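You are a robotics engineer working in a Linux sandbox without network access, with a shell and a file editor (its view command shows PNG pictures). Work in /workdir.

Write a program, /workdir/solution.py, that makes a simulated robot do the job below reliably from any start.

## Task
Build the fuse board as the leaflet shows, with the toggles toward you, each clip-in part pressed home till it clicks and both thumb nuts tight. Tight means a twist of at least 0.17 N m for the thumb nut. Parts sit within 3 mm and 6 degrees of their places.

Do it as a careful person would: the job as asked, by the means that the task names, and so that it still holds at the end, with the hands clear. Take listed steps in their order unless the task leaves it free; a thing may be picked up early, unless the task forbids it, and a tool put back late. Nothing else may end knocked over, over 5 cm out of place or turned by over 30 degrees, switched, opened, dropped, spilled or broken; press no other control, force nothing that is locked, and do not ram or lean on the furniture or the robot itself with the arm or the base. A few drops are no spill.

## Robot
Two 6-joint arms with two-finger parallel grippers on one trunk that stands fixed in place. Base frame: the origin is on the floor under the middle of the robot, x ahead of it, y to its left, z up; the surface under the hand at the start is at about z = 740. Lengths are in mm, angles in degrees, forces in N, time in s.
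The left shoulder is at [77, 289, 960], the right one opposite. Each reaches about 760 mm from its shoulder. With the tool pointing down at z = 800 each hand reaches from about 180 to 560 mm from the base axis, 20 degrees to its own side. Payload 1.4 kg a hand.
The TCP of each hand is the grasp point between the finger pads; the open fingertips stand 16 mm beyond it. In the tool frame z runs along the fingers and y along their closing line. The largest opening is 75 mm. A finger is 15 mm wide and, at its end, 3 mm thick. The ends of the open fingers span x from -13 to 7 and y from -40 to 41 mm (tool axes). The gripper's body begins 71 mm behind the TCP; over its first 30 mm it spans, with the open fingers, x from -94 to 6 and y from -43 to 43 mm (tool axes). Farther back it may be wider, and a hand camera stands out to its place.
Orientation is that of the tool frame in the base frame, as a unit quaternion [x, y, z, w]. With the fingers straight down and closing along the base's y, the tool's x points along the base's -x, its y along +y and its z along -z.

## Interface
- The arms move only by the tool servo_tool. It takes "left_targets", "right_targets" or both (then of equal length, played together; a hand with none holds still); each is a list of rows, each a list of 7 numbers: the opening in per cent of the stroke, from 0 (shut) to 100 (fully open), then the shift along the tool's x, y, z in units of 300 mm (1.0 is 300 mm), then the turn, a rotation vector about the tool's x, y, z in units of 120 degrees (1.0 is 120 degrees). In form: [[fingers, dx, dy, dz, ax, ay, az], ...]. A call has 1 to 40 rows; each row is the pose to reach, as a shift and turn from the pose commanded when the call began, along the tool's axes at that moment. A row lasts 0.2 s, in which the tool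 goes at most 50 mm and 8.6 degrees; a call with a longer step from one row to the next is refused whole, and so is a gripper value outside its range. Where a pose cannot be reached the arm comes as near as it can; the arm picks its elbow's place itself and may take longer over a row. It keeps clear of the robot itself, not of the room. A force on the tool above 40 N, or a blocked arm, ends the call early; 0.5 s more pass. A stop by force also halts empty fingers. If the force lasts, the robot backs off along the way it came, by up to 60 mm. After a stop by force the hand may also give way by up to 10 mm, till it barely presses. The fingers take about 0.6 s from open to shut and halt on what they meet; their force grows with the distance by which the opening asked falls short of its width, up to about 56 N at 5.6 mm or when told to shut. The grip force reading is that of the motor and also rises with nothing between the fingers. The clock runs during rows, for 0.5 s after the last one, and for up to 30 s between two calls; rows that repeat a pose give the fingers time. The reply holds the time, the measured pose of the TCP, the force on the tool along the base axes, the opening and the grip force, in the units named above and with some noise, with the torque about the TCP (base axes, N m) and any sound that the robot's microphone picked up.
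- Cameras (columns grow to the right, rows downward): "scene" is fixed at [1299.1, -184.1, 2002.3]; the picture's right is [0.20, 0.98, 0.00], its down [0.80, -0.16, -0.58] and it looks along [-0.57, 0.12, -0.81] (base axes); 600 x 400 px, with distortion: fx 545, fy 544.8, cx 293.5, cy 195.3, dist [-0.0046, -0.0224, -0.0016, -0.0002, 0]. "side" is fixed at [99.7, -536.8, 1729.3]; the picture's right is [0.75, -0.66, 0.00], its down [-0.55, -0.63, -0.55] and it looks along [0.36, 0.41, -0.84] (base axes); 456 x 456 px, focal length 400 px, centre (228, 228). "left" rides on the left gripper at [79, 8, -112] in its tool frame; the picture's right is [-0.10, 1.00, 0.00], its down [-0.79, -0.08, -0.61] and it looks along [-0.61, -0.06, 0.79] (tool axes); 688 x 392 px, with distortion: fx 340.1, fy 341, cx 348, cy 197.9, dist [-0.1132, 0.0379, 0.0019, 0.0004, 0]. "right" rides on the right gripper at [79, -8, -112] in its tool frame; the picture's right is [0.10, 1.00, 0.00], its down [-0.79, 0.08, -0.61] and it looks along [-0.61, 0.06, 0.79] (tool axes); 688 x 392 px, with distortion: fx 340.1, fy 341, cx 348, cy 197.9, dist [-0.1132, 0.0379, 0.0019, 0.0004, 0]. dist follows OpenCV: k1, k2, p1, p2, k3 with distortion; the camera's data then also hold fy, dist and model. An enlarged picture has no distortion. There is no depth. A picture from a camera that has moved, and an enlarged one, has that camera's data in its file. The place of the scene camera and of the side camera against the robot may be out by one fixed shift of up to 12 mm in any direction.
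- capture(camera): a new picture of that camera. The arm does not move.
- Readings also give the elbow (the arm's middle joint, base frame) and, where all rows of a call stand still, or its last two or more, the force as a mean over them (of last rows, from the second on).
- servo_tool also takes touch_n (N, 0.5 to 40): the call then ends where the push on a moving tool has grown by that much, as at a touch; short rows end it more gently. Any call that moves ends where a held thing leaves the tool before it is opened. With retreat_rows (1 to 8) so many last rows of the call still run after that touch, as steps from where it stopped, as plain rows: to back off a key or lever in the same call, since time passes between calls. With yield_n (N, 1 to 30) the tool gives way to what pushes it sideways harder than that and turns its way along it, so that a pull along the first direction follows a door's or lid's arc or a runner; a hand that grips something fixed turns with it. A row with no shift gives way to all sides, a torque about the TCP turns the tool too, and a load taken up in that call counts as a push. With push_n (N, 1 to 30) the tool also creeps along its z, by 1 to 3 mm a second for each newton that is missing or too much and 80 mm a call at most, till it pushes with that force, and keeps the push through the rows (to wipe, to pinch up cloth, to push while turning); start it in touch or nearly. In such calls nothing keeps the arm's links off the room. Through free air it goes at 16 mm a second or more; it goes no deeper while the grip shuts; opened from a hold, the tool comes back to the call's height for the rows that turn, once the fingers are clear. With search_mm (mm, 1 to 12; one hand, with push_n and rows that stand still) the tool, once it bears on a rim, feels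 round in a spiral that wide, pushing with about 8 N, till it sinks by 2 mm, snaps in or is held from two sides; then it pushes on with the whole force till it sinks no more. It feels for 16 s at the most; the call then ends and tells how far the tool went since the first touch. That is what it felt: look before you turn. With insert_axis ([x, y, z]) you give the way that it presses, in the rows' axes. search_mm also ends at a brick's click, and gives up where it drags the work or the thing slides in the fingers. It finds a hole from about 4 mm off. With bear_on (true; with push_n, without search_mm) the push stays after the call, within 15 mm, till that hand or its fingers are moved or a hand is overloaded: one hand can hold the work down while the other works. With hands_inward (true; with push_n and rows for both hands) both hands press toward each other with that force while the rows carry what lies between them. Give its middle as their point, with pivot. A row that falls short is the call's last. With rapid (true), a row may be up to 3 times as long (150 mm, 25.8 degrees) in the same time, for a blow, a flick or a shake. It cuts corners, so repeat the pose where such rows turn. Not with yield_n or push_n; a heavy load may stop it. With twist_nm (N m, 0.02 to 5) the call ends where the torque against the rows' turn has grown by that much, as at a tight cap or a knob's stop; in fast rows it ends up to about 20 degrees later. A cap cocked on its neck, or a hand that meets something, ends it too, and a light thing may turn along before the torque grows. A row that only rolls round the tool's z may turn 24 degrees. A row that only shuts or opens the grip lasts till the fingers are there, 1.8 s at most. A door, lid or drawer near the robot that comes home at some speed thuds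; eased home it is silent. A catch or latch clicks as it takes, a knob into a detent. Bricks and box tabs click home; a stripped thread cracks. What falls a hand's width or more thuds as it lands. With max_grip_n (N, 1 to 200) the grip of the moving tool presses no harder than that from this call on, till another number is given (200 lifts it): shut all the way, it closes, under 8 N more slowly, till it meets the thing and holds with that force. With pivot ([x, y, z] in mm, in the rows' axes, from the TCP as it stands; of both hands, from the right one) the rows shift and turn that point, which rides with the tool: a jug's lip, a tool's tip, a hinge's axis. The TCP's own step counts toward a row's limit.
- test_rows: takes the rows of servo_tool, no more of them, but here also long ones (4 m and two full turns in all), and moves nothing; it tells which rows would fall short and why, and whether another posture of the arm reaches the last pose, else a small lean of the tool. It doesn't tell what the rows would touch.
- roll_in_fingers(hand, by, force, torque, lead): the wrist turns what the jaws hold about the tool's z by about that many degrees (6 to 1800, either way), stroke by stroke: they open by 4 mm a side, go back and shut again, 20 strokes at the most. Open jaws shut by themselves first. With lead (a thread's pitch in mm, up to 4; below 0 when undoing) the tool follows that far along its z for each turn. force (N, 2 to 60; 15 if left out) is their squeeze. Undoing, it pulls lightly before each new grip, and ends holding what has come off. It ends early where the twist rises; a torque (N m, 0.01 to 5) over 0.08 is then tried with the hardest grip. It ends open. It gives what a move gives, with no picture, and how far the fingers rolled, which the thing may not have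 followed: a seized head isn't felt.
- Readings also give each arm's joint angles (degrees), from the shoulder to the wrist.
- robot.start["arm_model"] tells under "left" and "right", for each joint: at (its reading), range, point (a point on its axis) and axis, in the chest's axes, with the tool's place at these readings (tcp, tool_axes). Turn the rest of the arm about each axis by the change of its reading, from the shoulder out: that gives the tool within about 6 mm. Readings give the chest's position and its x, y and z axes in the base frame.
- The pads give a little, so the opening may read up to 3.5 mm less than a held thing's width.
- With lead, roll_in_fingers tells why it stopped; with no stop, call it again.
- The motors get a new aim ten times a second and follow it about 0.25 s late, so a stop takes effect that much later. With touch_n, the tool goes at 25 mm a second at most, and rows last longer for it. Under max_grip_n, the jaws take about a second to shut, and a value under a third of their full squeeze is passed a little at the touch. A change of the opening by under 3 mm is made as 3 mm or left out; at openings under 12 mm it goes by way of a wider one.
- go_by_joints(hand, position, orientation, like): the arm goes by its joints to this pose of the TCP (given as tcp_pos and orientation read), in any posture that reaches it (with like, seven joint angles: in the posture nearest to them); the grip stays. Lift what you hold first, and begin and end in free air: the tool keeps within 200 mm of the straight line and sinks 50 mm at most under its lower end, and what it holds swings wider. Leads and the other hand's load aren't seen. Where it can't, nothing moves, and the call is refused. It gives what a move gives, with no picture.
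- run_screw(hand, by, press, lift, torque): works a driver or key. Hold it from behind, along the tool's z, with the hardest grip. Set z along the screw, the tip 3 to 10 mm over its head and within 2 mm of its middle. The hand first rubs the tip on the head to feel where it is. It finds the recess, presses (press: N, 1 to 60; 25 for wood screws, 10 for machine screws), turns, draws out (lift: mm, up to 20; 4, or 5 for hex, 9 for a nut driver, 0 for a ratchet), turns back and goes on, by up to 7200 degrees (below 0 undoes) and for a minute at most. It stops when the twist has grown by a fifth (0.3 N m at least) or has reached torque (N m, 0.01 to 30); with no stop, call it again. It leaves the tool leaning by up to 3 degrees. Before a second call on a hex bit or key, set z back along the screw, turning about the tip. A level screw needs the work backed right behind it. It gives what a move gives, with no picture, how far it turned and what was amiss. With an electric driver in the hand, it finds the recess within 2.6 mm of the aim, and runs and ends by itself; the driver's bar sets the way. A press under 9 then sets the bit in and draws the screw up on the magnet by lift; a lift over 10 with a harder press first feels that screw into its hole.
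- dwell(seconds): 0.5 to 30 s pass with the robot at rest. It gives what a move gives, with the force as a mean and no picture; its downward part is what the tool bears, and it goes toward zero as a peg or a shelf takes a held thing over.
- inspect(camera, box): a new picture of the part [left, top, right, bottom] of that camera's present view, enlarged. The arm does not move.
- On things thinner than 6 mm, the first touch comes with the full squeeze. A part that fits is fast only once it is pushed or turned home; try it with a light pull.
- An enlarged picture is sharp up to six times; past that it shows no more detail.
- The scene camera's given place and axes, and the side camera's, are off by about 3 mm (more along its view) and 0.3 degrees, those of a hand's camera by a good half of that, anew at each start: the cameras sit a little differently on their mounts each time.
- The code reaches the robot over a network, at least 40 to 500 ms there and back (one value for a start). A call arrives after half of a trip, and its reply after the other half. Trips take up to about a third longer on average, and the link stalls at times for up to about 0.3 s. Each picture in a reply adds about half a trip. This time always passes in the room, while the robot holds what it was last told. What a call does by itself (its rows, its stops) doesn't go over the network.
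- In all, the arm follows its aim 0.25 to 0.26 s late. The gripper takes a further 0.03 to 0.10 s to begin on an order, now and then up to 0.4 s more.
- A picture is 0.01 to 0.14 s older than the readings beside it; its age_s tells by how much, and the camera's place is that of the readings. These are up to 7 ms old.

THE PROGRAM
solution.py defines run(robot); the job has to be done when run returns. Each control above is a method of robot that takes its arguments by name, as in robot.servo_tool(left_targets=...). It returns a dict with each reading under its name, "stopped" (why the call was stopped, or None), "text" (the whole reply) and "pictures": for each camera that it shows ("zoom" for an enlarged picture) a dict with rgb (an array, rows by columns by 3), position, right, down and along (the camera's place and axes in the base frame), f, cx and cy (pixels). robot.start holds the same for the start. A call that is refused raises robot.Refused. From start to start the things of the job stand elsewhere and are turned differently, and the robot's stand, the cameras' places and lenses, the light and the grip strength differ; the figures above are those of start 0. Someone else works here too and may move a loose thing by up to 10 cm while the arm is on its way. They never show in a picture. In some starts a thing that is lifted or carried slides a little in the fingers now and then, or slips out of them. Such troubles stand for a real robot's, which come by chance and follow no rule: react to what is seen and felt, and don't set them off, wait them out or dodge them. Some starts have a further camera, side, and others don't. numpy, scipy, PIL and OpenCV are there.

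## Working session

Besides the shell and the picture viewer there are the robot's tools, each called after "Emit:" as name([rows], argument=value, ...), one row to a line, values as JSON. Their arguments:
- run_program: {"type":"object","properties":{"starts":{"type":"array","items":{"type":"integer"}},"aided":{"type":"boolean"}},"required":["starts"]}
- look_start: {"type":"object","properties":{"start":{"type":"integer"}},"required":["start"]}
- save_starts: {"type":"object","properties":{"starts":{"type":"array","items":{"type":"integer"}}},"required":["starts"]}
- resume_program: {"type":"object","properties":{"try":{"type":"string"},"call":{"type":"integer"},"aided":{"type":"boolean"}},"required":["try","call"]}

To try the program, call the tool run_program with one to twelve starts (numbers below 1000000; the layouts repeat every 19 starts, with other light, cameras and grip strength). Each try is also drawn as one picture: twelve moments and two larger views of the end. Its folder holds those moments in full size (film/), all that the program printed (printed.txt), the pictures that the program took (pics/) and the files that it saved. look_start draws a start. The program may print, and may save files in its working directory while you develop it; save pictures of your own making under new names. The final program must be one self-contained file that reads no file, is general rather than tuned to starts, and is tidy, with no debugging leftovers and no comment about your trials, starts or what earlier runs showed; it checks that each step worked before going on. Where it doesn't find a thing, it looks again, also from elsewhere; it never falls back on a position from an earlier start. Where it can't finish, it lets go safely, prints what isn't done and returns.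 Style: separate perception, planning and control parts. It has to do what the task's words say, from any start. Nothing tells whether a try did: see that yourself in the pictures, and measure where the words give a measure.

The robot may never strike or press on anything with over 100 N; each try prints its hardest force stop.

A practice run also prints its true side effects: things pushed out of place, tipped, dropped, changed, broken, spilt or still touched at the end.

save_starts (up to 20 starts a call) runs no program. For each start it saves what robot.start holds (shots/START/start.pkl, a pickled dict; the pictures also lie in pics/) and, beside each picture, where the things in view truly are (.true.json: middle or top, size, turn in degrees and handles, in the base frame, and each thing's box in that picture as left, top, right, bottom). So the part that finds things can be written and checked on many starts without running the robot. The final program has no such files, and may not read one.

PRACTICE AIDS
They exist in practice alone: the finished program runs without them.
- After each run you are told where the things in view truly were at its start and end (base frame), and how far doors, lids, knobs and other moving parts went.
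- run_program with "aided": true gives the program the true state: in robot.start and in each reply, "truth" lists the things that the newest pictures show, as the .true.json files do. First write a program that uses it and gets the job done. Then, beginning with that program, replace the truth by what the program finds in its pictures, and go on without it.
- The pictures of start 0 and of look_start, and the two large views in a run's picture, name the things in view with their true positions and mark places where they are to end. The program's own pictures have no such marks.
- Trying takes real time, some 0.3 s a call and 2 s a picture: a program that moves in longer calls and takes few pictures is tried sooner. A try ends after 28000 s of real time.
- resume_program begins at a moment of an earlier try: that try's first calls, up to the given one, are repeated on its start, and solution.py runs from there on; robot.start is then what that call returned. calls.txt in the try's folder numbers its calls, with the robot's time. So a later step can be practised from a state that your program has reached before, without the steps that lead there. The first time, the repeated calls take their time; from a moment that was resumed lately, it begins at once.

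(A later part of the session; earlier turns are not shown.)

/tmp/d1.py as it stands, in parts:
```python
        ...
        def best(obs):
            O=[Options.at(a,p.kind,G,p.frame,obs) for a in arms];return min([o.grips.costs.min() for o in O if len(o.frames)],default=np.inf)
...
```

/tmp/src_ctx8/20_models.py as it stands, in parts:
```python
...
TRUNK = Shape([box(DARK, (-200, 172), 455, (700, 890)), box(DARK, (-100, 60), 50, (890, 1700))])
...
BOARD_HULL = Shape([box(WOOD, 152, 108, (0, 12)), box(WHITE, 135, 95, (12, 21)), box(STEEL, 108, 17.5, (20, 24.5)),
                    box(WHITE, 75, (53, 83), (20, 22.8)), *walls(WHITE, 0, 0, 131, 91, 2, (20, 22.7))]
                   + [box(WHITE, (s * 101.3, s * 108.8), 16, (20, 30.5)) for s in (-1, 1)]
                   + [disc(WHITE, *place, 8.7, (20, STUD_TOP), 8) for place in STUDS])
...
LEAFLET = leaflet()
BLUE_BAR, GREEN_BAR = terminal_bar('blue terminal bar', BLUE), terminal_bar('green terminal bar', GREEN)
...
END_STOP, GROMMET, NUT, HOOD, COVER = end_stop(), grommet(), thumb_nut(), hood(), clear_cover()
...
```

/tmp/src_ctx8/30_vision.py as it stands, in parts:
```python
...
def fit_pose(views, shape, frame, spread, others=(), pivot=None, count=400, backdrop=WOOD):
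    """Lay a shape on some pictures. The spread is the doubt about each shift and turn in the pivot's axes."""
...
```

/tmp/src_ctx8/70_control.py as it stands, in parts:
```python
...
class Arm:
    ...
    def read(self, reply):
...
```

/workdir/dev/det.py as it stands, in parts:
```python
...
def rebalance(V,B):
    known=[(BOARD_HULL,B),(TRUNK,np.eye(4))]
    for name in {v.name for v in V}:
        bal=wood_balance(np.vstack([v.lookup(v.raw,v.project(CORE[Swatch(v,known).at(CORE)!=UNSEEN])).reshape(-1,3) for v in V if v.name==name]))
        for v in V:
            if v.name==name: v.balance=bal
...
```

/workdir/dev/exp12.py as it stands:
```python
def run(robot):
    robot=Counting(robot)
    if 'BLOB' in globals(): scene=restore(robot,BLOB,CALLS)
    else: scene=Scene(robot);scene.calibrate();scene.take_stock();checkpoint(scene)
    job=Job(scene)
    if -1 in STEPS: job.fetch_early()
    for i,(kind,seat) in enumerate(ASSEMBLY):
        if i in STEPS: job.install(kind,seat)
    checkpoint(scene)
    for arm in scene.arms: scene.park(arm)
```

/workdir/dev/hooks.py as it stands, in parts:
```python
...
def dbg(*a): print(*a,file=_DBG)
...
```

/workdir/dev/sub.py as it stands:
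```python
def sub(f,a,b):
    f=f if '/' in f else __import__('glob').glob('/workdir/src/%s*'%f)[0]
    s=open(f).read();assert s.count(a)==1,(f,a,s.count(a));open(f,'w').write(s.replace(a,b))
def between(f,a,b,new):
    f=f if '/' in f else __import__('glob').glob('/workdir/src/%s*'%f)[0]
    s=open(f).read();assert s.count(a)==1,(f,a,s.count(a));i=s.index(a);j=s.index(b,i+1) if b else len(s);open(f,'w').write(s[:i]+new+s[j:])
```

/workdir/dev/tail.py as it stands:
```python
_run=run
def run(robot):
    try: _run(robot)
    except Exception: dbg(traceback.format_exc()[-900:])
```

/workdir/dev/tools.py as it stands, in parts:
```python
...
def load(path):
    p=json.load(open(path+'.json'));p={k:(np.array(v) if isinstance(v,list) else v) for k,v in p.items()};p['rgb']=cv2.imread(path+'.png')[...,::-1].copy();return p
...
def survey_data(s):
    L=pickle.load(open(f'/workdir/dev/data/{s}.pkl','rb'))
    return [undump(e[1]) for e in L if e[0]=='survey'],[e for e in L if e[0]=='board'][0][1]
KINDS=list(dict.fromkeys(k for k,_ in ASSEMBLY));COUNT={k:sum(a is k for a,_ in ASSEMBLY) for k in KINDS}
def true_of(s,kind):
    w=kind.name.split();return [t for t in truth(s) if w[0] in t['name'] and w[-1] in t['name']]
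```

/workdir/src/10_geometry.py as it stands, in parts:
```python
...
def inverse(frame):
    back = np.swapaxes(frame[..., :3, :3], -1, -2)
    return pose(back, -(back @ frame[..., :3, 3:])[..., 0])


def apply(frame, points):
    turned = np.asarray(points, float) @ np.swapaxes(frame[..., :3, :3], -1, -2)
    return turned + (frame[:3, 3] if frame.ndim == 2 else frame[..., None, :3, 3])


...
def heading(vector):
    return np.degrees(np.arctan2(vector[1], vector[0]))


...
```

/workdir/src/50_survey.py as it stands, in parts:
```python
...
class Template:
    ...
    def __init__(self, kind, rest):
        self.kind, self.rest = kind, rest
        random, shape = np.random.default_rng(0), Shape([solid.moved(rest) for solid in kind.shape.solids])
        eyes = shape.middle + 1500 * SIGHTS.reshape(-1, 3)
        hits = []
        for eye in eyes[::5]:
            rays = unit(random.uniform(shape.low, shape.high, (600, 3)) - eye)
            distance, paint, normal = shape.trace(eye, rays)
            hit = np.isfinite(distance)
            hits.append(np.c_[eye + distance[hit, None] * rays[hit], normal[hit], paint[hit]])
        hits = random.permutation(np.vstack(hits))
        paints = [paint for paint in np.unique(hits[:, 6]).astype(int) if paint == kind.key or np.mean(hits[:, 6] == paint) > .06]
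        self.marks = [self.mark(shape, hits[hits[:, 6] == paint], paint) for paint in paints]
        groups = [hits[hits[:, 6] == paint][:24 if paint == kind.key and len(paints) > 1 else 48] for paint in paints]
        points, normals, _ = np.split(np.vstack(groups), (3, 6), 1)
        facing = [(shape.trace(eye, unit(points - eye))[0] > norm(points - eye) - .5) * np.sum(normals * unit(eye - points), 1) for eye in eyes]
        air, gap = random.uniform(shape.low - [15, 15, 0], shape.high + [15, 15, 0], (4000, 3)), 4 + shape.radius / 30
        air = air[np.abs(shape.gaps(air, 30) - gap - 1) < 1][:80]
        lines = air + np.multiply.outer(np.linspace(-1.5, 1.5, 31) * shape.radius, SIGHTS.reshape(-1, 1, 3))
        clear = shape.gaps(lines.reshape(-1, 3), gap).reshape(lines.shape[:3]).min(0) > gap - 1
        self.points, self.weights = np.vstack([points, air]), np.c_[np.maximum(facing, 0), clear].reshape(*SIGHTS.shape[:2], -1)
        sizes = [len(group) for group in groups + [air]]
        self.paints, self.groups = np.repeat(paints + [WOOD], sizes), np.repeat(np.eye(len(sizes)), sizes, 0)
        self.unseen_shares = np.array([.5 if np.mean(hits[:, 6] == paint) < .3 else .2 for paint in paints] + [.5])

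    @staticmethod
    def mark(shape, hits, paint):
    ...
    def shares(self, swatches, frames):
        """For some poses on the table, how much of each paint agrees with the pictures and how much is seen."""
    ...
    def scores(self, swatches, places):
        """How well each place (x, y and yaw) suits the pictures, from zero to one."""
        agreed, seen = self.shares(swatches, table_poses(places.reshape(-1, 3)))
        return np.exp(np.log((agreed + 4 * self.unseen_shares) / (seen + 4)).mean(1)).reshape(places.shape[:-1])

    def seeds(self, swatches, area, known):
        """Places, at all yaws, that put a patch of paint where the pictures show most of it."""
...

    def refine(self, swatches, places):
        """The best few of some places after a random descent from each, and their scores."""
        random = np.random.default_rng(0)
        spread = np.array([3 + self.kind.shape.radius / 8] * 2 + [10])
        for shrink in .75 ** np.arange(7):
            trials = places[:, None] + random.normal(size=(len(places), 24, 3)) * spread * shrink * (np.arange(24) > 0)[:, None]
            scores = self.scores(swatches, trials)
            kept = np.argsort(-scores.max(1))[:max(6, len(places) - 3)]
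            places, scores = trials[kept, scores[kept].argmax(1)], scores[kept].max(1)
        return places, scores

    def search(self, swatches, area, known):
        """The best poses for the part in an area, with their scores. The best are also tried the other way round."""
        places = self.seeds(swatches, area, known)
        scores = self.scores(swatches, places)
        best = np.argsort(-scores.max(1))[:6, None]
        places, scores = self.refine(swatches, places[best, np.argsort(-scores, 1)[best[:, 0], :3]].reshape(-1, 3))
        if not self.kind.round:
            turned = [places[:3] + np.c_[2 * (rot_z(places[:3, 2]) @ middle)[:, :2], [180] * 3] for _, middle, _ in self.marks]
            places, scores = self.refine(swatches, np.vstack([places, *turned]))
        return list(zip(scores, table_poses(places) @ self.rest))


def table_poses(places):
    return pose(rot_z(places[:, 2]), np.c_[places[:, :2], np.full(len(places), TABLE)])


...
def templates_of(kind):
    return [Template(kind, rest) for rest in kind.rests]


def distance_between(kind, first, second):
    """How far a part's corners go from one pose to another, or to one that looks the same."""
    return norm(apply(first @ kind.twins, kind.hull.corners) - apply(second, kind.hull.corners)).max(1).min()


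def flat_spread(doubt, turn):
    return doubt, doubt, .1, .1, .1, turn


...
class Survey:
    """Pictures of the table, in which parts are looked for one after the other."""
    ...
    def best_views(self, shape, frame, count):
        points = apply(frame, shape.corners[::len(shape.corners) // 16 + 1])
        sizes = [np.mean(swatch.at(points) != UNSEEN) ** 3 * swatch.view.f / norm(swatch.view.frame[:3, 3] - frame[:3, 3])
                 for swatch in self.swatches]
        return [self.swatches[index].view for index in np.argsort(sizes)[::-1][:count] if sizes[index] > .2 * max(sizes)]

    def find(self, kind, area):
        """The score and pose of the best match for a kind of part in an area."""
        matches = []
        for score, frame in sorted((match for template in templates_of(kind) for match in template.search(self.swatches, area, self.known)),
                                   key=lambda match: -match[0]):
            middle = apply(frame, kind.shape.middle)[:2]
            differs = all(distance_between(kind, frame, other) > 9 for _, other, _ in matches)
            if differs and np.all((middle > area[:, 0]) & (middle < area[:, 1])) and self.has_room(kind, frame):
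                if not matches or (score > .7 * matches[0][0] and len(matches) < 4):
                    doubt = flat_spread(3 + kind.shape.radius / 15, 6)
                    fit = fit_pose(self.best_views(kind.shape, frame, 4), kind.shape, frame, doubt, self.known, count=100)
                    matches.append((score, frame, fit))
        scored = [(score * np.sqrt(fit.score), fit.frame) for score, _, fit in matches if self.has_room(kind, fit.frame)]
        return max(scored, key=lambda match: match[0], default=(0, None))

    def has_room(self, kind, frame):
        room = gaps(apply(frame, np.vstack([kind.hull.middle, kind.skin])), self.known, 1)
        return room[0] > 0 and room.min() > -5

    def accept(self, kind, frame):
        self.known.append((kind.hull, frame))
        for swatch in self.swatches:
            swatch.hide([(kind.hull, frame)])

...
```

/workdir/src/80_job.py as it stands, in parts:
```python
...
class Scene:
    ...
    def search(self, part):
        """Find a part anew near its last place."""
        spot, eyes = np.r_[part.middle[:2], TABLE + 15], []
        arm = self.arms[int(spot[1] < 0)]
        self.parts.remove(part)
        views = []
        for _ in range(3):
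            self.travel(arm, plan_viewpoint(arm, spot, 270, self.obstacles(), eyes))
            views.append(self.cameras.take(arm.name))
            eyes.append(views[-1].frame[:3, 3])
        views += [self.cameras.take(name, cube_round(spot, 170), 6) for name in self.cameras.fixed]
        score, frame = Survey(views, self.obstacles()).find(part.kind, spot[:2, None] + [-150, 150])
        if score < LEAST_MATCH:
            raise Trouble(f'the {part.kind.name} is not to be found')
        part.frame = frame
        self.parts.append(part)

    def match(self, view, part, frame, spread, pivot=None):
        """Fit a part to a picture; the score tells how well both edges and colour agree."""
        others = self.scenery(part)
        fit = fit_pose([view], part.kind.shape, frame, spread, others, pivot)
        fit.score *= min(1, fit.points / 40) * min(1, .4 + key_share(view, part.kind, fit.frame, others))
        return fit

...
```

```bash
cd /workdir; cat > /tmp/miss.py <<'E'
exec(open('/workdir/dev/det.py').read().split("if __name__")[0])
for s,K in ((6,BLUE_BAR),(10,GREEN_BAR)):
    V,B=survey_data(s);V=[v for v in V if v.name!='side'];rebalance(V,B);t=true_of(s,K)[0];c=np.array(t['centre']);print(s,c,t['yaw'])
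    S=Survey(V,[(BOARD_HULL,B),(TRUNK,np.eye(4))])
    for n_,T in pickle.load(open(f'dev/data/found{s}.pkl','rb')):
        k={k.name:k for k in KINDS+[LEAFLET]}[n_]
        if k.shape.radius>K.shape.radius: S.accept(k,T)
    area=B[:2,3:]+[[-300,400],[-600,600]]
    for tp in templates_of(K):
        print(' marks',tp.marks)
        for sc,T in tp.search(S.swatches,area,S.known)[:4]:
            fit=fit_pose(S.best_views(K.shape,T,4),K.shape,T,flat_spread(3+K.shape.radius/15,6),S.known,count=100)
            a,b=tp.shares(S.swatches,(T@inverse(tp.rest))[None])
            print('  %.2f'%sc,apply(T,K.shape.middle),round(heading(T[:3,0])),'fit %.2f'%fit.score,apply(fit.frame,K.shape.middle),(a/b)[0],b[0])
        for yaw in (t['yaw'],t['yaw']+180):
            a,b=tp.shares(S.swatches,table_poses(np.array([[*c[:2],yaw]])));print('   true',yaw,(a/b)[0],b[0])
E
python3 /tmp/miss.py; sed -n '/^PALETTE/,/^PAINT_SPREADS.*/p' src/20_models.py; grep -n -A4 "^PAINT_SPREADS" src/20_models.py
```

```text
6 [ 282. -333.  747.] -25.0
 marks [(np.int64(3), array([18.76, -0.03, 24.  ]), 4), (np.int64(4), array([-1.84,  0.74, 23.3 ]), np.float64(8.437026833137347)), (np.int64(9), array([ 0.72,  2.03, 16.  ]), np.float64(12.384615518797956))]
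  0.45 [ 452.59 -318.3   752.  ] 72 fit 0.05 [ 448.34 -312.28  752.  ] [0.51 0.55 0.19 0.98] [12.91 12.19  2.63 30.  ]
  0.44 [ 443.1  -332.24  752.  ] -145 fit 0.16 [ 445.66 -334.59  752.  ] [0.76 0.48 0.15 0.93] [ 8.77  5.01  2.59 34.  ]
  0.44 [ 430.17 -361.15  752.  ] -51 fit 0.09 [ 417.98 -365.35  752.  ] [0.48 0.45 0.19 0.95] [48.79 37.67  7.31 92.  ]
  0.44 [ 458.64 -325.08  752.  ] -87 fit 0.05 [ 451.95 -324.04  752.  ] [0.62 0.44 0.16 0.98] [ 8.69 13.33  5.44 50.  ]
   true -25.0 [0.2  0.07 0.94 0.84] [166.44 134.62  33.64 118.  ]
   true 155.0 [0.21 0.07 0.98 0.82] [166.85 137.22  49.19 103.  ]
 marks [(np.int64(4), array([-1.43, -9.11, 11.45]), np.float64(7.061968102328418)), (np.int64(9), array([ 0.29,  4.19, 14.  ]), np.float64(11.11337975662813))]
  0.51 [ 474.81 -302.28  747.  ] -177 fit 0.18 [ 483.94 -303.14  746.98] [0.77  nan 0.91] [30.84  0.   93.  ]
  0.51 [ 446.97 -226.57  747.  ] 164 fit 0.11 [ 456.51 -224.33  746.96] [0.68  nan 1.  ] [ 68.49   0.   151.  ]
  0.50 [ 478.74 -297.79  747.  ] 174 fit 0.15 [ 468.78 -297.97  746.94] [0.69  nan 0.96] [89.67  0.   85.  ]
  0.50 [ 482.22 -296.46  747.  ] 175 fit 0.15 [ 471.23 -297.69  746.94] [0.67 0.21 0.97] [106.72   0.93  81.  ]
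   true -25.0 [0.29 0.95 0.91] [ 90.34  82.33 138.  ]
   true 155.0 [0.01 0.64 0.92] [150.87  79.68 132.  ]
10 [ 310. -547.  747.] 13.0
 marks [(np.int64(3), array([18.76, -0.03, 24.  ]), 4), (np.int64(4), array([-1.84,  0.74, 23.3 ]), np.float64(8.437026833137347)), (np.int64(10), array([ 0.72,  2.03, 16.  ]), np.float64(12.384615518797956))]
  0.44 [ 456.04 -518.44  752.  ] -10 fit 0.14 [ 440.97 -512.28  751.99] [0.82 0.69 0.1  1.  ] [ 3.2   5.27  7.19 15.  ]
  0.44 [ 441.36 -512.53  752.  ] -177 fit 0.18 [ 435.45 -515.95  752.  ] [0.76 0.56 0.12 1.  ] [ 3.79 16.64 24.   22.  ]
  0.43 [ 441.69 -511.94  752.  ] -176 fit 0.19 [ 436.18 -516.06  752.  ] [0.69 0.59 0.1  0.98] [ 6.96 17.07 24.   22.  ]
  0.42 [ 443.36 -511.63  752.  ] 2 fit 0.17 [ 443.17 -516.79  752.  ] [0.61 0.59 0.09 0.95] [12.69 19.65  9.71 14.  ]
   true 13.0 [0.1  0.16 0.82 0.74] [113.72  92.92  25.57  78.  ]
   true 193.0 [0.1  0.17 0.89 0.85] [115.    96.87  34.46  55.  ]
 marks [(np.int64(4), array([-1.43, -9.11, 11.45]), np.float64(7.061968102328418)), (np.int64(10), array([ 0.29,  4.19, 14.  ]), np.float64(11.11337975662813))]
  0.66 [ 303.2 -531.6  747. ] -172 fit 0.30 [ 302.25 -538.5   746.97] [0.33 0.98 0.93] [129.68  57.9   78.  ]
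  0.66 [ 301.21 -530.9   747.  ] -165 fit 0.30 [ 302.22 -538.54  746.97] [0.32 0.99 0.94] [132.48  58.5   77.  ]
  0.66 [ 303.68 -532.76  747.  ] -170 fit 0.30 [ 302.24 -538.48  746.97] [0.33 0.98 0.94] [129.68  56.93  78.  ]
  0.65 [ 303.23 -532.44  747.  ] -172 fit 0.30 [ 302.26 -538.47  746.97] [0.32 0.98 0.94] [129.68  59.11  78.  ]
   true 13.0 [0.29 0.86 0.81] [50.75 54.98 68.  ]
   true 193.0 [0.   0.49 0.69] [115.1   53.83  73.  ]
PALETTE, PAINT_SPREADS = np.split(np.array([
    (1.1, .92, .7, .22, .07, .035), (1.46, 1.4, 1.3, .22, .07, .035), (.26, .26, .26, .27, .08, .05),
    (.81, .83, .8, .25, .07, .045), (.89, .64, .26, .3, .17, .06), (.67, .68, .68, .13, .05, .035),
    (1.06, 1.03, 1, .15, .05, .035), (1.02, .98, .92, .1, .05, .035), (1.09, .33, .3, .3, .32, .1),
    (.36, .6, 1.04, .22, .22, .08), (.44, .9, .53, .22, .26, .09), (1.63, .76, .33, .22, .3, .11),
    (.75, .51, .96, .2, .18, .08), (1.79, 1.37, .35, .22, .42, .07)], np.float32), 2, 1)


def joint_signs(side):
    return np.array([-side, 1, 1, 1, -side, -side])


def arm_frames(side, joints):
    """The frames of the six joints and of the tool, for one posture or an array of them."""
    angles = (np.asarray(joints) - [0, 0, 0, 0, 90, 0]) * joint_signs(side)
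    frames = [pose(rot_z(angles[..., 0]), (60, 300 * side, 960))]
    for index in range(1, 6):
        frames.append(frames[-1] @ pose(turn_about(JOINT_AXES[index], angles[..., index]), LINKS[index - 1]))
    return np.stack(frames + [frames[-1] @ shift(LINKS[5])], -3)


def tool_pose(side, joints):
    return arm_frames(side, joints)[..., 6, :, :]


def solve_joints(side, tools):
    """The elbow-up postures for tool poses; not a number where they are too far away."""
    turn = tools[..., :3, :3]
    wrist = tools[..., :3, 3] - turn @ np.add(LINKS[4], LINKS[5]) - [60, 300 * side, 960]
    azimuth = np.degrees(np.arctan2(wrist[..., 1], wrist[..., 0]))
    local = rot_z(-azimuth) @ turn
    swing = np.degrees(np.arcsin(np.clip(-local[..., 1, 2], -1, 1)))
    pitch = np.arctan2(local[..., 0, 2], local[..., 2, 2]) % (2 * np.pi)
    roll = np.degrees(np.arctan2(local[..., 1, 0], local[..., 1, 1]))
    out = norm(wrist[..., :2]) - LINKS[0][0] - LINKS[3][2] * np.sin(pitch)
    up = wrist[..., 2] - LINKS[3][2] * np.cos(pitch)
    upper, lower = norm(LINKS[1]), norm(LINKS[2])
    cosine = (out ** 2 + up ** 2 - upper ** 2 - lower ** 2) / (2 * upper * lower)
    bend = np.arccos(np.where(np.abs(cosine) <= 1, cosine, np.nan))
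    shoulder = np.degrees(np.arctan2(out, up) - np.arctan2(lower * np.sin(bend), upper + lower * np.cos(bend)))
    elbow = np.degrees(bend + np.arctan2(-LINKS[2][0], LINKS[2][2]))
    return np.stack([-side * azimuth, shoulder, elbow, np.degrees(pitch) - shoulder - elbow,
                     90 - side * swing, -side * roll], -1)


def joint_axes(side, frames):
    return np.stack([frames[..., index, :3, axis] for index, axis in enumerate(JOINT_AXES)], -2) * joint_signs(side)[:, None]


def levers(side, frames, point):
    """The shift of a point that rides with the tool, per radian of each joint."""
    return np.cross(joint_axes(side, frames), point[..., None, :] - frames[..., :6, :3, 3])


def weight_torques(side, joints):
    """Roughly how hard the arm's own weight pulls on each joint, in N m."""
    frames = arm_frames(side, joints)
    return sum(-.00981 * mass * levers(side, frames, (frames[..., link, :3, :] @ (*middle, 1)))[..., 2] * (np.arange(6) <= link)
               for link, middle, mass in LINK_MASSES)


def pointing_down(yaw=0, lean=0, swing=0):
    """A tool orientation whose camera looks toward the yaw, with the fingers leaning that way and sideways."""
    return rot_z(yaw) @ rot_y(180 - np.asarray(lean)) @ rot_x(swing)


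def finger_solids(side, opening, grow=0):
    rings = [[(x, side * (opening / 2 + y), z + grow) for x, y in (
        (back - grow, -grow), (6 + grow, -grow), (6 + grow, thickness + grow), (back - grow, thickness + grow))]
        for z, back, thickness in FINGER_SECTIONS]
    return [Solid(DARK, first, second) for first, second in zip(rings, rings[1:])]


PALM = [box(DARK, (-94, 8), 46, (-92, -62)), disc(DARK, -44, 0, 31, (-190, -92), 8),
        box(DARK, (-20, 76), 20, (-128, -116))]
CAMERA_BODY = box(DARK, (70, 98), 21, (-133, -104))


@functools.cache
def hand_shape(opening):
    return Shape(finger_solids(1, opening) + finger_solids(-1, opening) + PALM + [CAMERA_BODY])


@functools.cache
def hand_in_view(opening):
    """What of its own hand a camera sees, slightly enlarged."""
    return Shape(finger_solids(1, opening, 1) + finger_solids(-1, opening, 1) + [box(DARK, (-94, 14), 62, (-92, -58))])


def hand_skin():
    """Points on the shut hand, the side to which each opens, and the extra room that each needs."""
    finger = np.vstack([s.skin(spacing) for s, spacing in zip(finger_solids(1, 0), (4.5, 8, 14, 22, 28))])
    body = Shape(PALM + [CAMERA_BODY]).skin(28)
    points = np.vstack([finger, finger * [1, -1, 1], body])
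    sides = np.repeat([1, -1, 0], [len(finger), len(finger), len(body)])
    return points, sides, np.clip(-points[:, 2] * .08, 0, 7)


HAND_POINTS, HAND_SIDES, HAND_ROOM = hand_skin()


def hand_points(tools, openings):
    local = HAND_POINTS + np.multiply.outer(np.multiply.outer(openings, HAND_SIDES / 2), Y)
    return apply(tools, local)


LINK_SHAPES = [(index, Shape([solid])) for index, solid in (
    (0, box(DARK, (-50, 70), 50, (-70, 55))), (1, box(DARK, 40, 42, (50, 300))),
    (2, box(DARK, (-95, 30), 40, (-30, 100))), (2, box(DARK, (-95, -25), 38, (100, 275))),
    (3, box(DARK, 38, 45, (-35, 45))), (3, box(DARK, (-100, 38), 34, (42, 106))))]
LINK_POINTS = [(index, shape.skin(40)) for index, shape in LINK_SHAPES[1:]]
TRUNK = Shape([box(DARK, (-200, 172), 455, (700, 890)), box(DARK, (-100, 60), 50, (890, 1700))])


# ======================================================================================
# Models: the board and its parts. The board's x runs to the robot's right and its y away
# from the robot; a part's origin is the middle of its underside as it sits on the board.
# ======================================================================================

STUDS = ((-112, -64), (112, 64))
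GROMMET_HOLES = ((-60, 68), (0, 68), (60, 68))
SOCKETS = {BLUE: (-46, -72), GREEN: (50, -72)}
PLATE, RAIL_SEAT, HOOD_TOP, STUD_TOP = 17, 18.55, 67, 76.5
THREAD_LENGTH, THREAD_PITCH, TIGHT = 6, 1, .17          # mm, mm and N m


def board_shape():
    solids = [box(WOOD, 152, 108, (0, 12)), box(WHITE, 135, 94.8, (12, PLATE)), box(STEEL, 108.3, 17.5, (22.25, 24.55))]
    solids += walls(WHITE, 0, 0, 131, 91, 2, (PLATE, 22.7))
    solids += [box(WHITE, (s * 101.3, s * 108.8), 16, (PLATE, 30.5)) for s in (-1, 1)]
    solids += [disc(STEEL, s * 143.1, t * 99.1, 4.5, (12, 12.6), 12) for s in (-1, 1) for t in (-1, 1)]
    for paint, place in SOCKETS.items():
        solids += walls(paint, *place, 43.55, 10.5, 2.8, (PLATE, 20.75))
    for place in STUDS:
        solids += [disc(WHITE, *place, 8.1, (PLATE, 62.3)), disc(WHITE, *place, 8.1, (62.3, 63.7), top_radius=6.8),
                   disc(STEEL, *place, 2.9, (62.3, STUD_TOP), 12)]
    for place in GROMMET_HOLES:
        solids += collar(WHITE, *place, [(10.7, PLATE), (14.9, PLATE), (14.9, 22.75), (11.9, 22.75), (10.7, 20.8)])
        solids += [disc(DARK, *place, 11, (PLATE, PLATE + .1))]
    return Shape(solids)


BOARD = board_shape()
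BOARD_HULL = Shape([box(WOOD, 152, 108, (0, 12)), box(WHITE, 135, 95, (12, 21)), box(STEEL, 108, 17.5, (20, 24.5)),
                    box(WHITE, 75, (53, 83), (20, 22.8)), *walls(WHITE, 0, 0, 131, 91, 2, (20, 22.7))]
                   + [box(WHITE, (s * 101.3, s * 108.8), 16, (20, 30.5)) for s in (-1, 1)]
                   + [disc(WHITE, *place, 8.7, (20, STUD_TOP), 8) for place in STUDS])


def rail_feet(paint, half_width, half_length, taper):
    def outline(side, half, inner, z):
        return [(-half, side * inner, z), (half, side * inner, z), (half, side * half_length, z), (-half, side * half_length, z)]

    levels = ((half_width - taper, 20.2, 0), (half_width - .6 * taper, 17.8, 2.4), (half_width, 17.8, 6))
    return [Solid(paint, outline(side, *low), outline(side, *high)) for side in (-1, 1) for low, high in zip(levels, levels[1:])]


@dataclass(frozen=True)
class Faces:
    """Two parallel faces to grip: their centre, the way across, their distance and their half sizes."""
    centre: tuple
    across: np.ndarray
    width: float
    along: np.ndarray
    half: tuple


@dataclass(eq=False)
class Kind:
    """A sort of part: its telling paint, how it looks, what room it takes, where it can be held,
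    how it can lie, its weight in N, the turns that leave it the same, and how hard it may be squeezed."""
    name: str
    key: int
    shape: Shape
    hull: Shape
    faces: list
    rests: list
    weight: float
    twins: tuple = (0,)
    squeeze: float = 200

    def __post_init__(self):
        self.twins = pose(rot_z(self.twins))
        self.skin = self.hull.skin(max(6, self.hull.radius / 8))
        self.key_points = np.vstack([solid.skin(max(2, self.hull.radius / 20)) for solid in self.shape.solids if solid.paint == self.key])
        self.round = len(self.twins) > 2
        self.rests = [self.resting(turn) for turn in self.rests]

    def resting(self, turn):
        """The pose with this turn whose lowest point is at zero, with its middle over the origin."""
        middle = turn @ self.shape.middle
        return pose(turn, (-middle[0], -middle[1], -(self.shape.corners @ turn[2]).min()))


UPRIGHT = np.eye(3)
ON_FLANK = [rot_y(90), rot_y(-90)]
ALL_ROUND = range(0, 360, 15)


def module(name, paint, poles):
    half = 8.9 * poles
    body = [box(WHITE, half, 42, (6, 43.7)), box(WHITE, half, 22.5, (43.7, 65.5))]
    solids = body + rail_feet(WHITE, half, 42, 1.5) + [
        box(paint, half - 1, (-20.5, -.8), (65.5, 65.7)),
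        prism(paint, [(-17, 65.5), (-6.2, 65.5), (-14, 72.8), (-17.9, 71.3)], 0, 3 - half, half - 3)]
    for side, x in itertools.product((-1, 1), (0,) if poles == 1 else (-9, 9)):
        solids += [disc(DARK, x, side * 33, 3.6, (43.7, 43.8), 14), disc(STEEL, x, side * 33, 2.7, (43.7, 43.9), 14),
                   box(DARK, (x - 4, x + 4), (side * 42, side * 42.1), (17.6, 27.9))]
    hull = [box(WHITE, half, (s * 17.8, s * 42), (0, 6)) for s in (-1, 1)] + body
    hull += [box(paint, half - 3, (-18, -6), (65.5, 73))]
    faces = [Faces((0, 0, 54.6), Y, 45, X, (half, 10.9)), Faces((0, 0, 48), X, 2 * half, Y, (22.5, 17.5)),
             Faces((0, 0, 25), X, 2 * half, Y, (42, 18.5))]
    faces += [Faces((0, s * 32, 21.85), Z, 43.7, X, (half - 1, 9.5)) for s in (-1, 1)]
    return Kind(name, paint, Shape(solids), Shape(hull), faces, [UPRIGHT, *ON_FLANK], poles)


def end_stop():
    body = box(SLATE, 4.9, 24, (6, 36))
    hull = [body] + [box(SLATE, 4.9, (s * 17.8, s * 24), (0, 6)) for s in (-1, 1)]
    faces = [Faces((0, 0, 19), Y, 48, Z, (17, 4.9)), Faces((0, 0, 21), X, 9.8, Y, (24, 15)), Faces((0, 0, 21), Z, 30, Y, (16, 4.9))]
    return Kind('end stop', SLATE, Shape([body] + rail_feet(SLATE, 4.9, 24, .3)), Shape(hull), faces, [UPRIGHT, ON_FLANK[0]], .15, (0, 180))


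def terminal_bar(name, paint):
    hull = [box(paint, 40, 7, (0, 16)), box(BRASS, 34.7, 4.45, (16, 23.3))]
    holes = [box(DARK, (k * 9.4 - 1.9, k * 9.4 + 1.9), 4.55, (17.5, 21.4)) for k in range(-3, 4)]
    screws = [disc(STEEL, k * 9.4, 0, 2.5, (23.3, 24), 8) for k in range(-3, 4)]
    faces = [Faces((0, 0, 8), Y, 14, X, (40, 8)), Faces((0, 0, 11.8), Z, 23.6, X, (34.7, 5))]
    return Kind(name, paint, Shape(hull + holes + screws), Shape(hull), faces, [UPRIGHT, rot_x(90)], .5, (0, 180))


def round_faces(radius, low, high):
    return [Faces((0, 0, (low + high) / 2), Y, 2 * radius, X, (3, (high - low) / 2))]


def grommet():
    solids = [disc(DARK, 0, 0, r, z) for r, z in ((10, (0, 6)), (14, (6, 15.8)), (10.2, (15.8, 19)), (7, (19, 22)), (4, (22, 25)))]
    hull = [disc(DARK, 0, 0, r, z, 12) for r, z in ((10, (0, 6)), (14, (6, 16)), (9, (16, 25)))]
    return Kind('grommet', DARK, Shape(solids), Shape(hull), round_faces(14, 6, 16), [UPRIGHT], .1, ALL_ROUND)


def thumb_nut():
    solids = [disc(BRASS, 0, 0, 12.1, (0, 12)), disc(DARK, 0, 0, 3.25, (-.1, 12.1), 12)]
    return Kind('thumb nut', BRASS, Shape(solids), Shape([disc(BRASS, 0, 0, 12, (0, 12), 12)]), round_faces(12, 0, 12), [UPRIGHT], .3, ALL_ROUND, 25)


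def hood():
    top = (47.5, 50)
    handles = [box(GREY, 49.5, (s * 56.7, s * 69.4), (50, 64)) for s in (-1, 1)]
    solids = walls(WHITE, 0, 0, 135, 95, 2.5, (0, 50)) + handles + [disc(DARK, *place, 3.8, (50, 50.1), 14) for place in STUDS]
    solids += [plate for s in (-1, 1) for plate in (box(WHITE, 135, (s * 23, s * 95), top), box(WHITE, (s * 90.5, s * 135), 95, top))]
    faces = [Faces((0, s * 63.05, 57), Y, 12.7, X, (49.5, 7)) for s in (-1, 1)]
    return Kind('hood', GREY, Shape(solids), Shape([box(WHITE, 135, 95, (0, 50))] + handles), faces, [UPRIGHT], 3, (0, 180))


def clear_cover():
    shape = Shape([box(CLEAR, 92.5, 25.7, (0, 28.5))])
    return Kind('clear cover', CLEAR, shape, shape, [Faces((0, 0, 14), Y, 51.4, X, (92, 14))], [UPRIGHT], .5, (0, 180), 20)


def leaflet():
    """The leaflet on its stand; the origin is the middle of its lower edge."""
    shape = Shape([box(WHITE, 210, (0, 4), (0, 299)).moved(pose(rot_x(-25))), box(WHITE, 210, (0, 180), (0, 3))])
    hull = Shape([prism(WHITE, [(-6, 0), (122, 278), (135, 278), (186, 0)], 0, -216, 216)])
    return Kind('leaflet', WHITE, shape, hull, [], [UPRIGHT], 0)


LEAFLET = leaflet()
BLUE_BAR, GREEN_BAR = terminal_bar('blue terminal bar', BLUE), terminal_bar('green terminal bar', GREEN)
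RED_SWITCH, BLUE_SWITCH = module('red main switch', RED, 2), module('blue safety switch', BLUE, 2)
GREEN_BREAKER, ORANGE_BREAKER, BLACK_BREAKER, PURPLE_BREAKER, YELLOW_BREAKER = (
    module(f'{name} breaker', paint, 1) for name, paint in
    (('green', GREEN), ('orange', ORANGE), ('black', DARK), ('purple', PURPLE), ('yellow', YELLOW)))
END_STOP, GROMMET, NUT, HOOD, COVER = end_stop(), grommet(), thumb_nut(), hood(), clear_cover()

# The leaflet's steps in their order: each part and its seat on the board.
RAIL_ROW = ((END_STOP, -95), (RED_SWITCH, -72), (BLUE_SWITCH, -36), (GREEN_BREAKER, -9), (ORANGE_BREAKER, 9),
            (BLACK_BREAKER, 27), (BLACK_BREAKER, 45), (PURPLE_BREAKER, 63), (YELLOW_BREAKER, 81), (END_STOP, 95))
ASSEMBLY = ([(BLUE_BAR, shift(*SOCKETS[BLUE], PLATE)), (GREEN_BAR, shift(*SOCKETS[GREEN], PLATE))]
            + [(GROMMET, shift(*place, PLATE)) for place in GROMMET_HOLES]
            + [(kind, shift(x, 0, RAIL_SEAT)) for kind, x in RAIL_ROW]
            + [(HOOD, shift(0, 0, PLATE))] + [(NUT, shift(*place, HOOD_TOP + 2)) for place in STUDS]
            + [(COVER, shift(0, 0, HOOD_TOP))])/tmp/miss.py:14: RuntimeWarning: invalid value encountered in divide
  print('  %.2f'%sc,apply(T,K.shape.middle),round(heading(T[:3,0])),'fit %.2f'%fit.score,apply(fit.frame,K.shape.middle),(a/b)[0],b[0])
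```

```bash
cd /workdir; python3 - <<'E'
exec(open('dev/sub.py').read())
sub('50',"""        return np.exp(np.log((agreed + 4 * self.unseen_shares) / (seen + 4)).mean(1)).reshape(places.shape[:-1])
""","""        logs = np.log((agreed + 4 * self.unseen_shares) / (seen + 4))
        return np.exp(np.average(logs, 1, self.emphasis)).reshape(places.shape[:-1])
""")
sub('50',""" for paint in paints] + [.5])
""",""" for paint in paints] + [.5])
        self.emphasis = [.5 if paint in (BRASS, STEEL) and paint != kind.key else 1 for paint in paints] + [1]
""")
E
export OMP_NUM_THREADS=1 OPENBLAS_NUM_THREADS=1 NOSIDE=1; (python3 dev/det.py 0 1 2 3 4 5 6 7 8 9 > /tmp/l1.txt 2>&1 & python3 dev/det.py 10 11 12 13 14 15 16 17 18 > /tmp/l2.txt 2>&1; wait); cat /tmp/l1.txt /tmp/l2.txt | python3 -c "
import sys,re
for l in sys.stdin:
    t=l.split();print(t[0],[ (a,b) for a,b in zip(t[4:],t[5:]) if re.fullmatch('[a-z]{4}',a) and ('NONE' in b or '!' in b or min(int(re.match(r'\d+',x)[0]) for x in b.split('/'))<46)])"
```

```text
0 []
1 []
2 []
3 []
4 []
5 []
6 [('enst', '78/39')]
7 []
8 [('clco', 'NONE')]
9 []
10 [('blbr', '52/44(5)')]
11 []
12 []
13 []
14 [('blba', '40')]
15 []
16 [('enst', '62/47(8!!!)')]
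17 []
18 []
```

```bash
cd /workdir; cat > /tmp/miss.py <<'E'
exec(open('/workdir/dev/det.py').read().split("if __name__")[0])
for s,K in ((8,COVER),):
    V,B=survey_data(s);V=[v for v in V if v.name!='side'];rebalance(V,B)
    S=Survey(V,[(BOARD_HULL,B),(TRUNK,np.eye(4))])
    for n_,T in pickle.load(open(f'dev/data/found{s}.pkl','rb')):
        k={k.name:k for k in KINDS+[LEAFLET]}[n_]
        if k.shape.radius>K.shape.radius: S.accept(k,T)
    area=B[:2,3:]+[[-300,400],[-600,600]]
    for tp in templates_of(K):
        for sc,T in tp.search(S.swatches,area,S.known):
            fit=fit_pose(S.best_views(K.shape,T,4),K.shape,T,flat_spread(3+K.shape.radius/15,6),S.known,count=100)
            a,b=tp.shares(S.swatches,(T@inverse(tp.rest))[None])
            print('  %.2f'%sc,apply(T,K.shape.middle),round(heading(T[:3,0])),'fit %.2f'%fit.score,apply(fit.frame,K.shape.middle),(a/b)[0],b[0],S.has_room(K,T),S.has_room(K,fit.frame))
E
python3 /tmp/miss.py; python3 -c "
import cv2;im=cv2.imread('/tmp/lab8.png');cv2.imwrite('/tmp/m.png',cv2.resize(im[60:330,120:520],None,fx=2,fy=2))"
```

```text
  0.87 [666.8  642.23 754.25] 164 fit 0.19 [672.19 624.42 754.28] [0.9  0.98] [57.45 16.  ] True True
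  0.87 [667.19 642.82 754.25] -20 fit 0.19 [666.24 624.49 754.28] [0.9 1. ] [57.62 13.  ] True True
  0.86 [543.58 618.14 754.25] 11 fit 0.21 [544.77 625.16 754.29] [0.91 0.94] [52.18 17.  ] True True
  0.85 [521.75 603.61 754.25] 9 fit 0.30 [519.9  624.61 754.28] [0.82 0.96] [70.73 34.  ] True True
  0.81 [697.67 605.91 754.25] 16 fit 0.20 [678.14 624.3  754.28] [0.78 0.92] [57.05 64.  ] True True
  0.81 [464.5  610.15 754.25] 7 fit 0.31 [469.7  624.24 754.25] [0.8  0.93] [61.27 26.  ] True True
```

View /tmp/m.png

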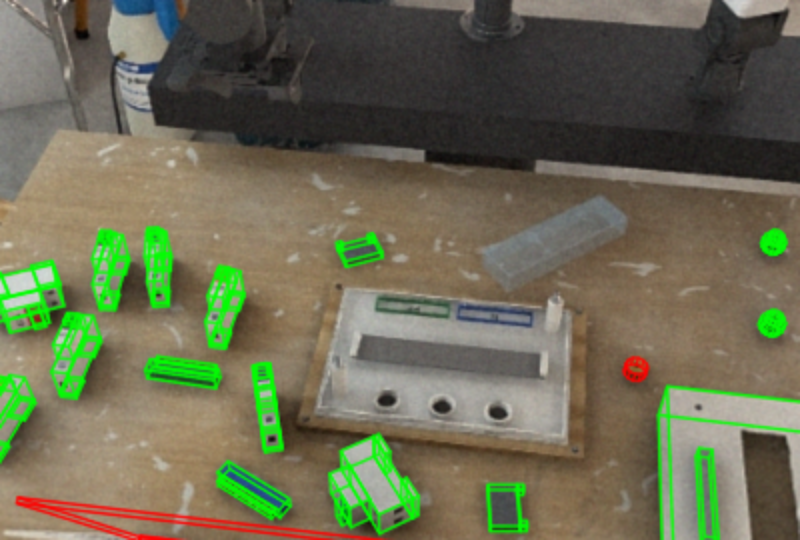

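```bash
cd /workdir; python3 - <<'E'
exec(open('dev/sub.py').read())
sub('50',"def refine(self, swatches, places):","def refine(self, swatches, places, area):")
sub('50',"""(np.arange(24) > 0)[:, None]
""","""(np.arange(24) > 0)[:, None]
            trials[..., :2] = np.clip(trials[..., :2], *area.T)
""")
sub('50',"""        places = self.seeds(swatches, area, known)
""","""        area = area + np.array([1, -1]) * min(self.kind.shape.radius / 2, 45)
        places = self.seeds(swatches, area, known)
""")
sub('50',"[best[:, 0], :3]].reshape(-1, 3))","[best[:, 0], :3]].reshape(-1, 3), area)")
sub('50',"np.vstack([places, *turned]))","np.vstack([places, *turned]), area)")
sub('50',"""            middle = apply(frame, kind.shape.middle)[:2]
            differs = all(distance_between(kind, frame, other) > 9 for _, other, _ in matches)
            if differs and np.all((middle > area[:, 0]) & (middle < area[:, 1])) and self.has_room(kind, frame):
""","""            if all(distance_between(kind, frame, other) > 9 for _, other, _ in matches) and self.has_room(kind, frame):
""")
sub('80',"spot[:2, None] + [-150, 150])","np.clip(spot[:2, None] + [-190, 190], *self.area.T[..., None]))")
sub('dev/tail.py',"    except Exception: dbg(traceback.format_exc()[-900:])","    except Exception: dbg('FAILED',traceback.format_exc()[-500:])\n    import resource;dbg('END rss',resource.getrusage(0).ru_maxrss//1024,'cpu %.0f'%time.process_time())")
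E
cat > dev/det.sh <<'E'
#!/bin/bash
export OMP_NUM_THREADS=1 OPENBLAS_NUM_THREADS=1; (python3 dev/det.py 0 1 2 3 4 5 6 7 8 9 > /tmp/l1.txt 2>&1 & python3 dev/det.py 10 11 12 13 14 15 16 17 18 > /tmp/l2.txt 2>&1; wait); cat /tmp/l1.txt /tmp/l2.txt | python3 -c "
import sys,re
for l in sys.stdin:
    t=l.split();r=[(a,b) for a,b in zip(t[4:],t[5:]) if re.fullmatch('[a-z]{4}',a) and ('NONE' in b or '!' in b or min(int(re.match(r'\d+',x)[0]) for x in b.split('/'))<46)]
    if r or len(t)<20: print(t[0],r or l)"
E
chmod +x dev/det.sh; NOSIDE=1 dev/det.sh; echo "VERB=0;STEPS=range(-1,19)" > dev/blob.py; dev/build.sh dev/hooks.py dev/exp12.py dev/blob.py dev/tail.py; free -m
```

```text
6 [('enst', '78/39')]
10 [('blbr', '53/43')]
14 [('blba', '40')]
2547 solution.py
               total        used        free      shared  buff/cache   available
Mem:            3984         343        3356          13         512        3641
Swap:              0           0           0
```

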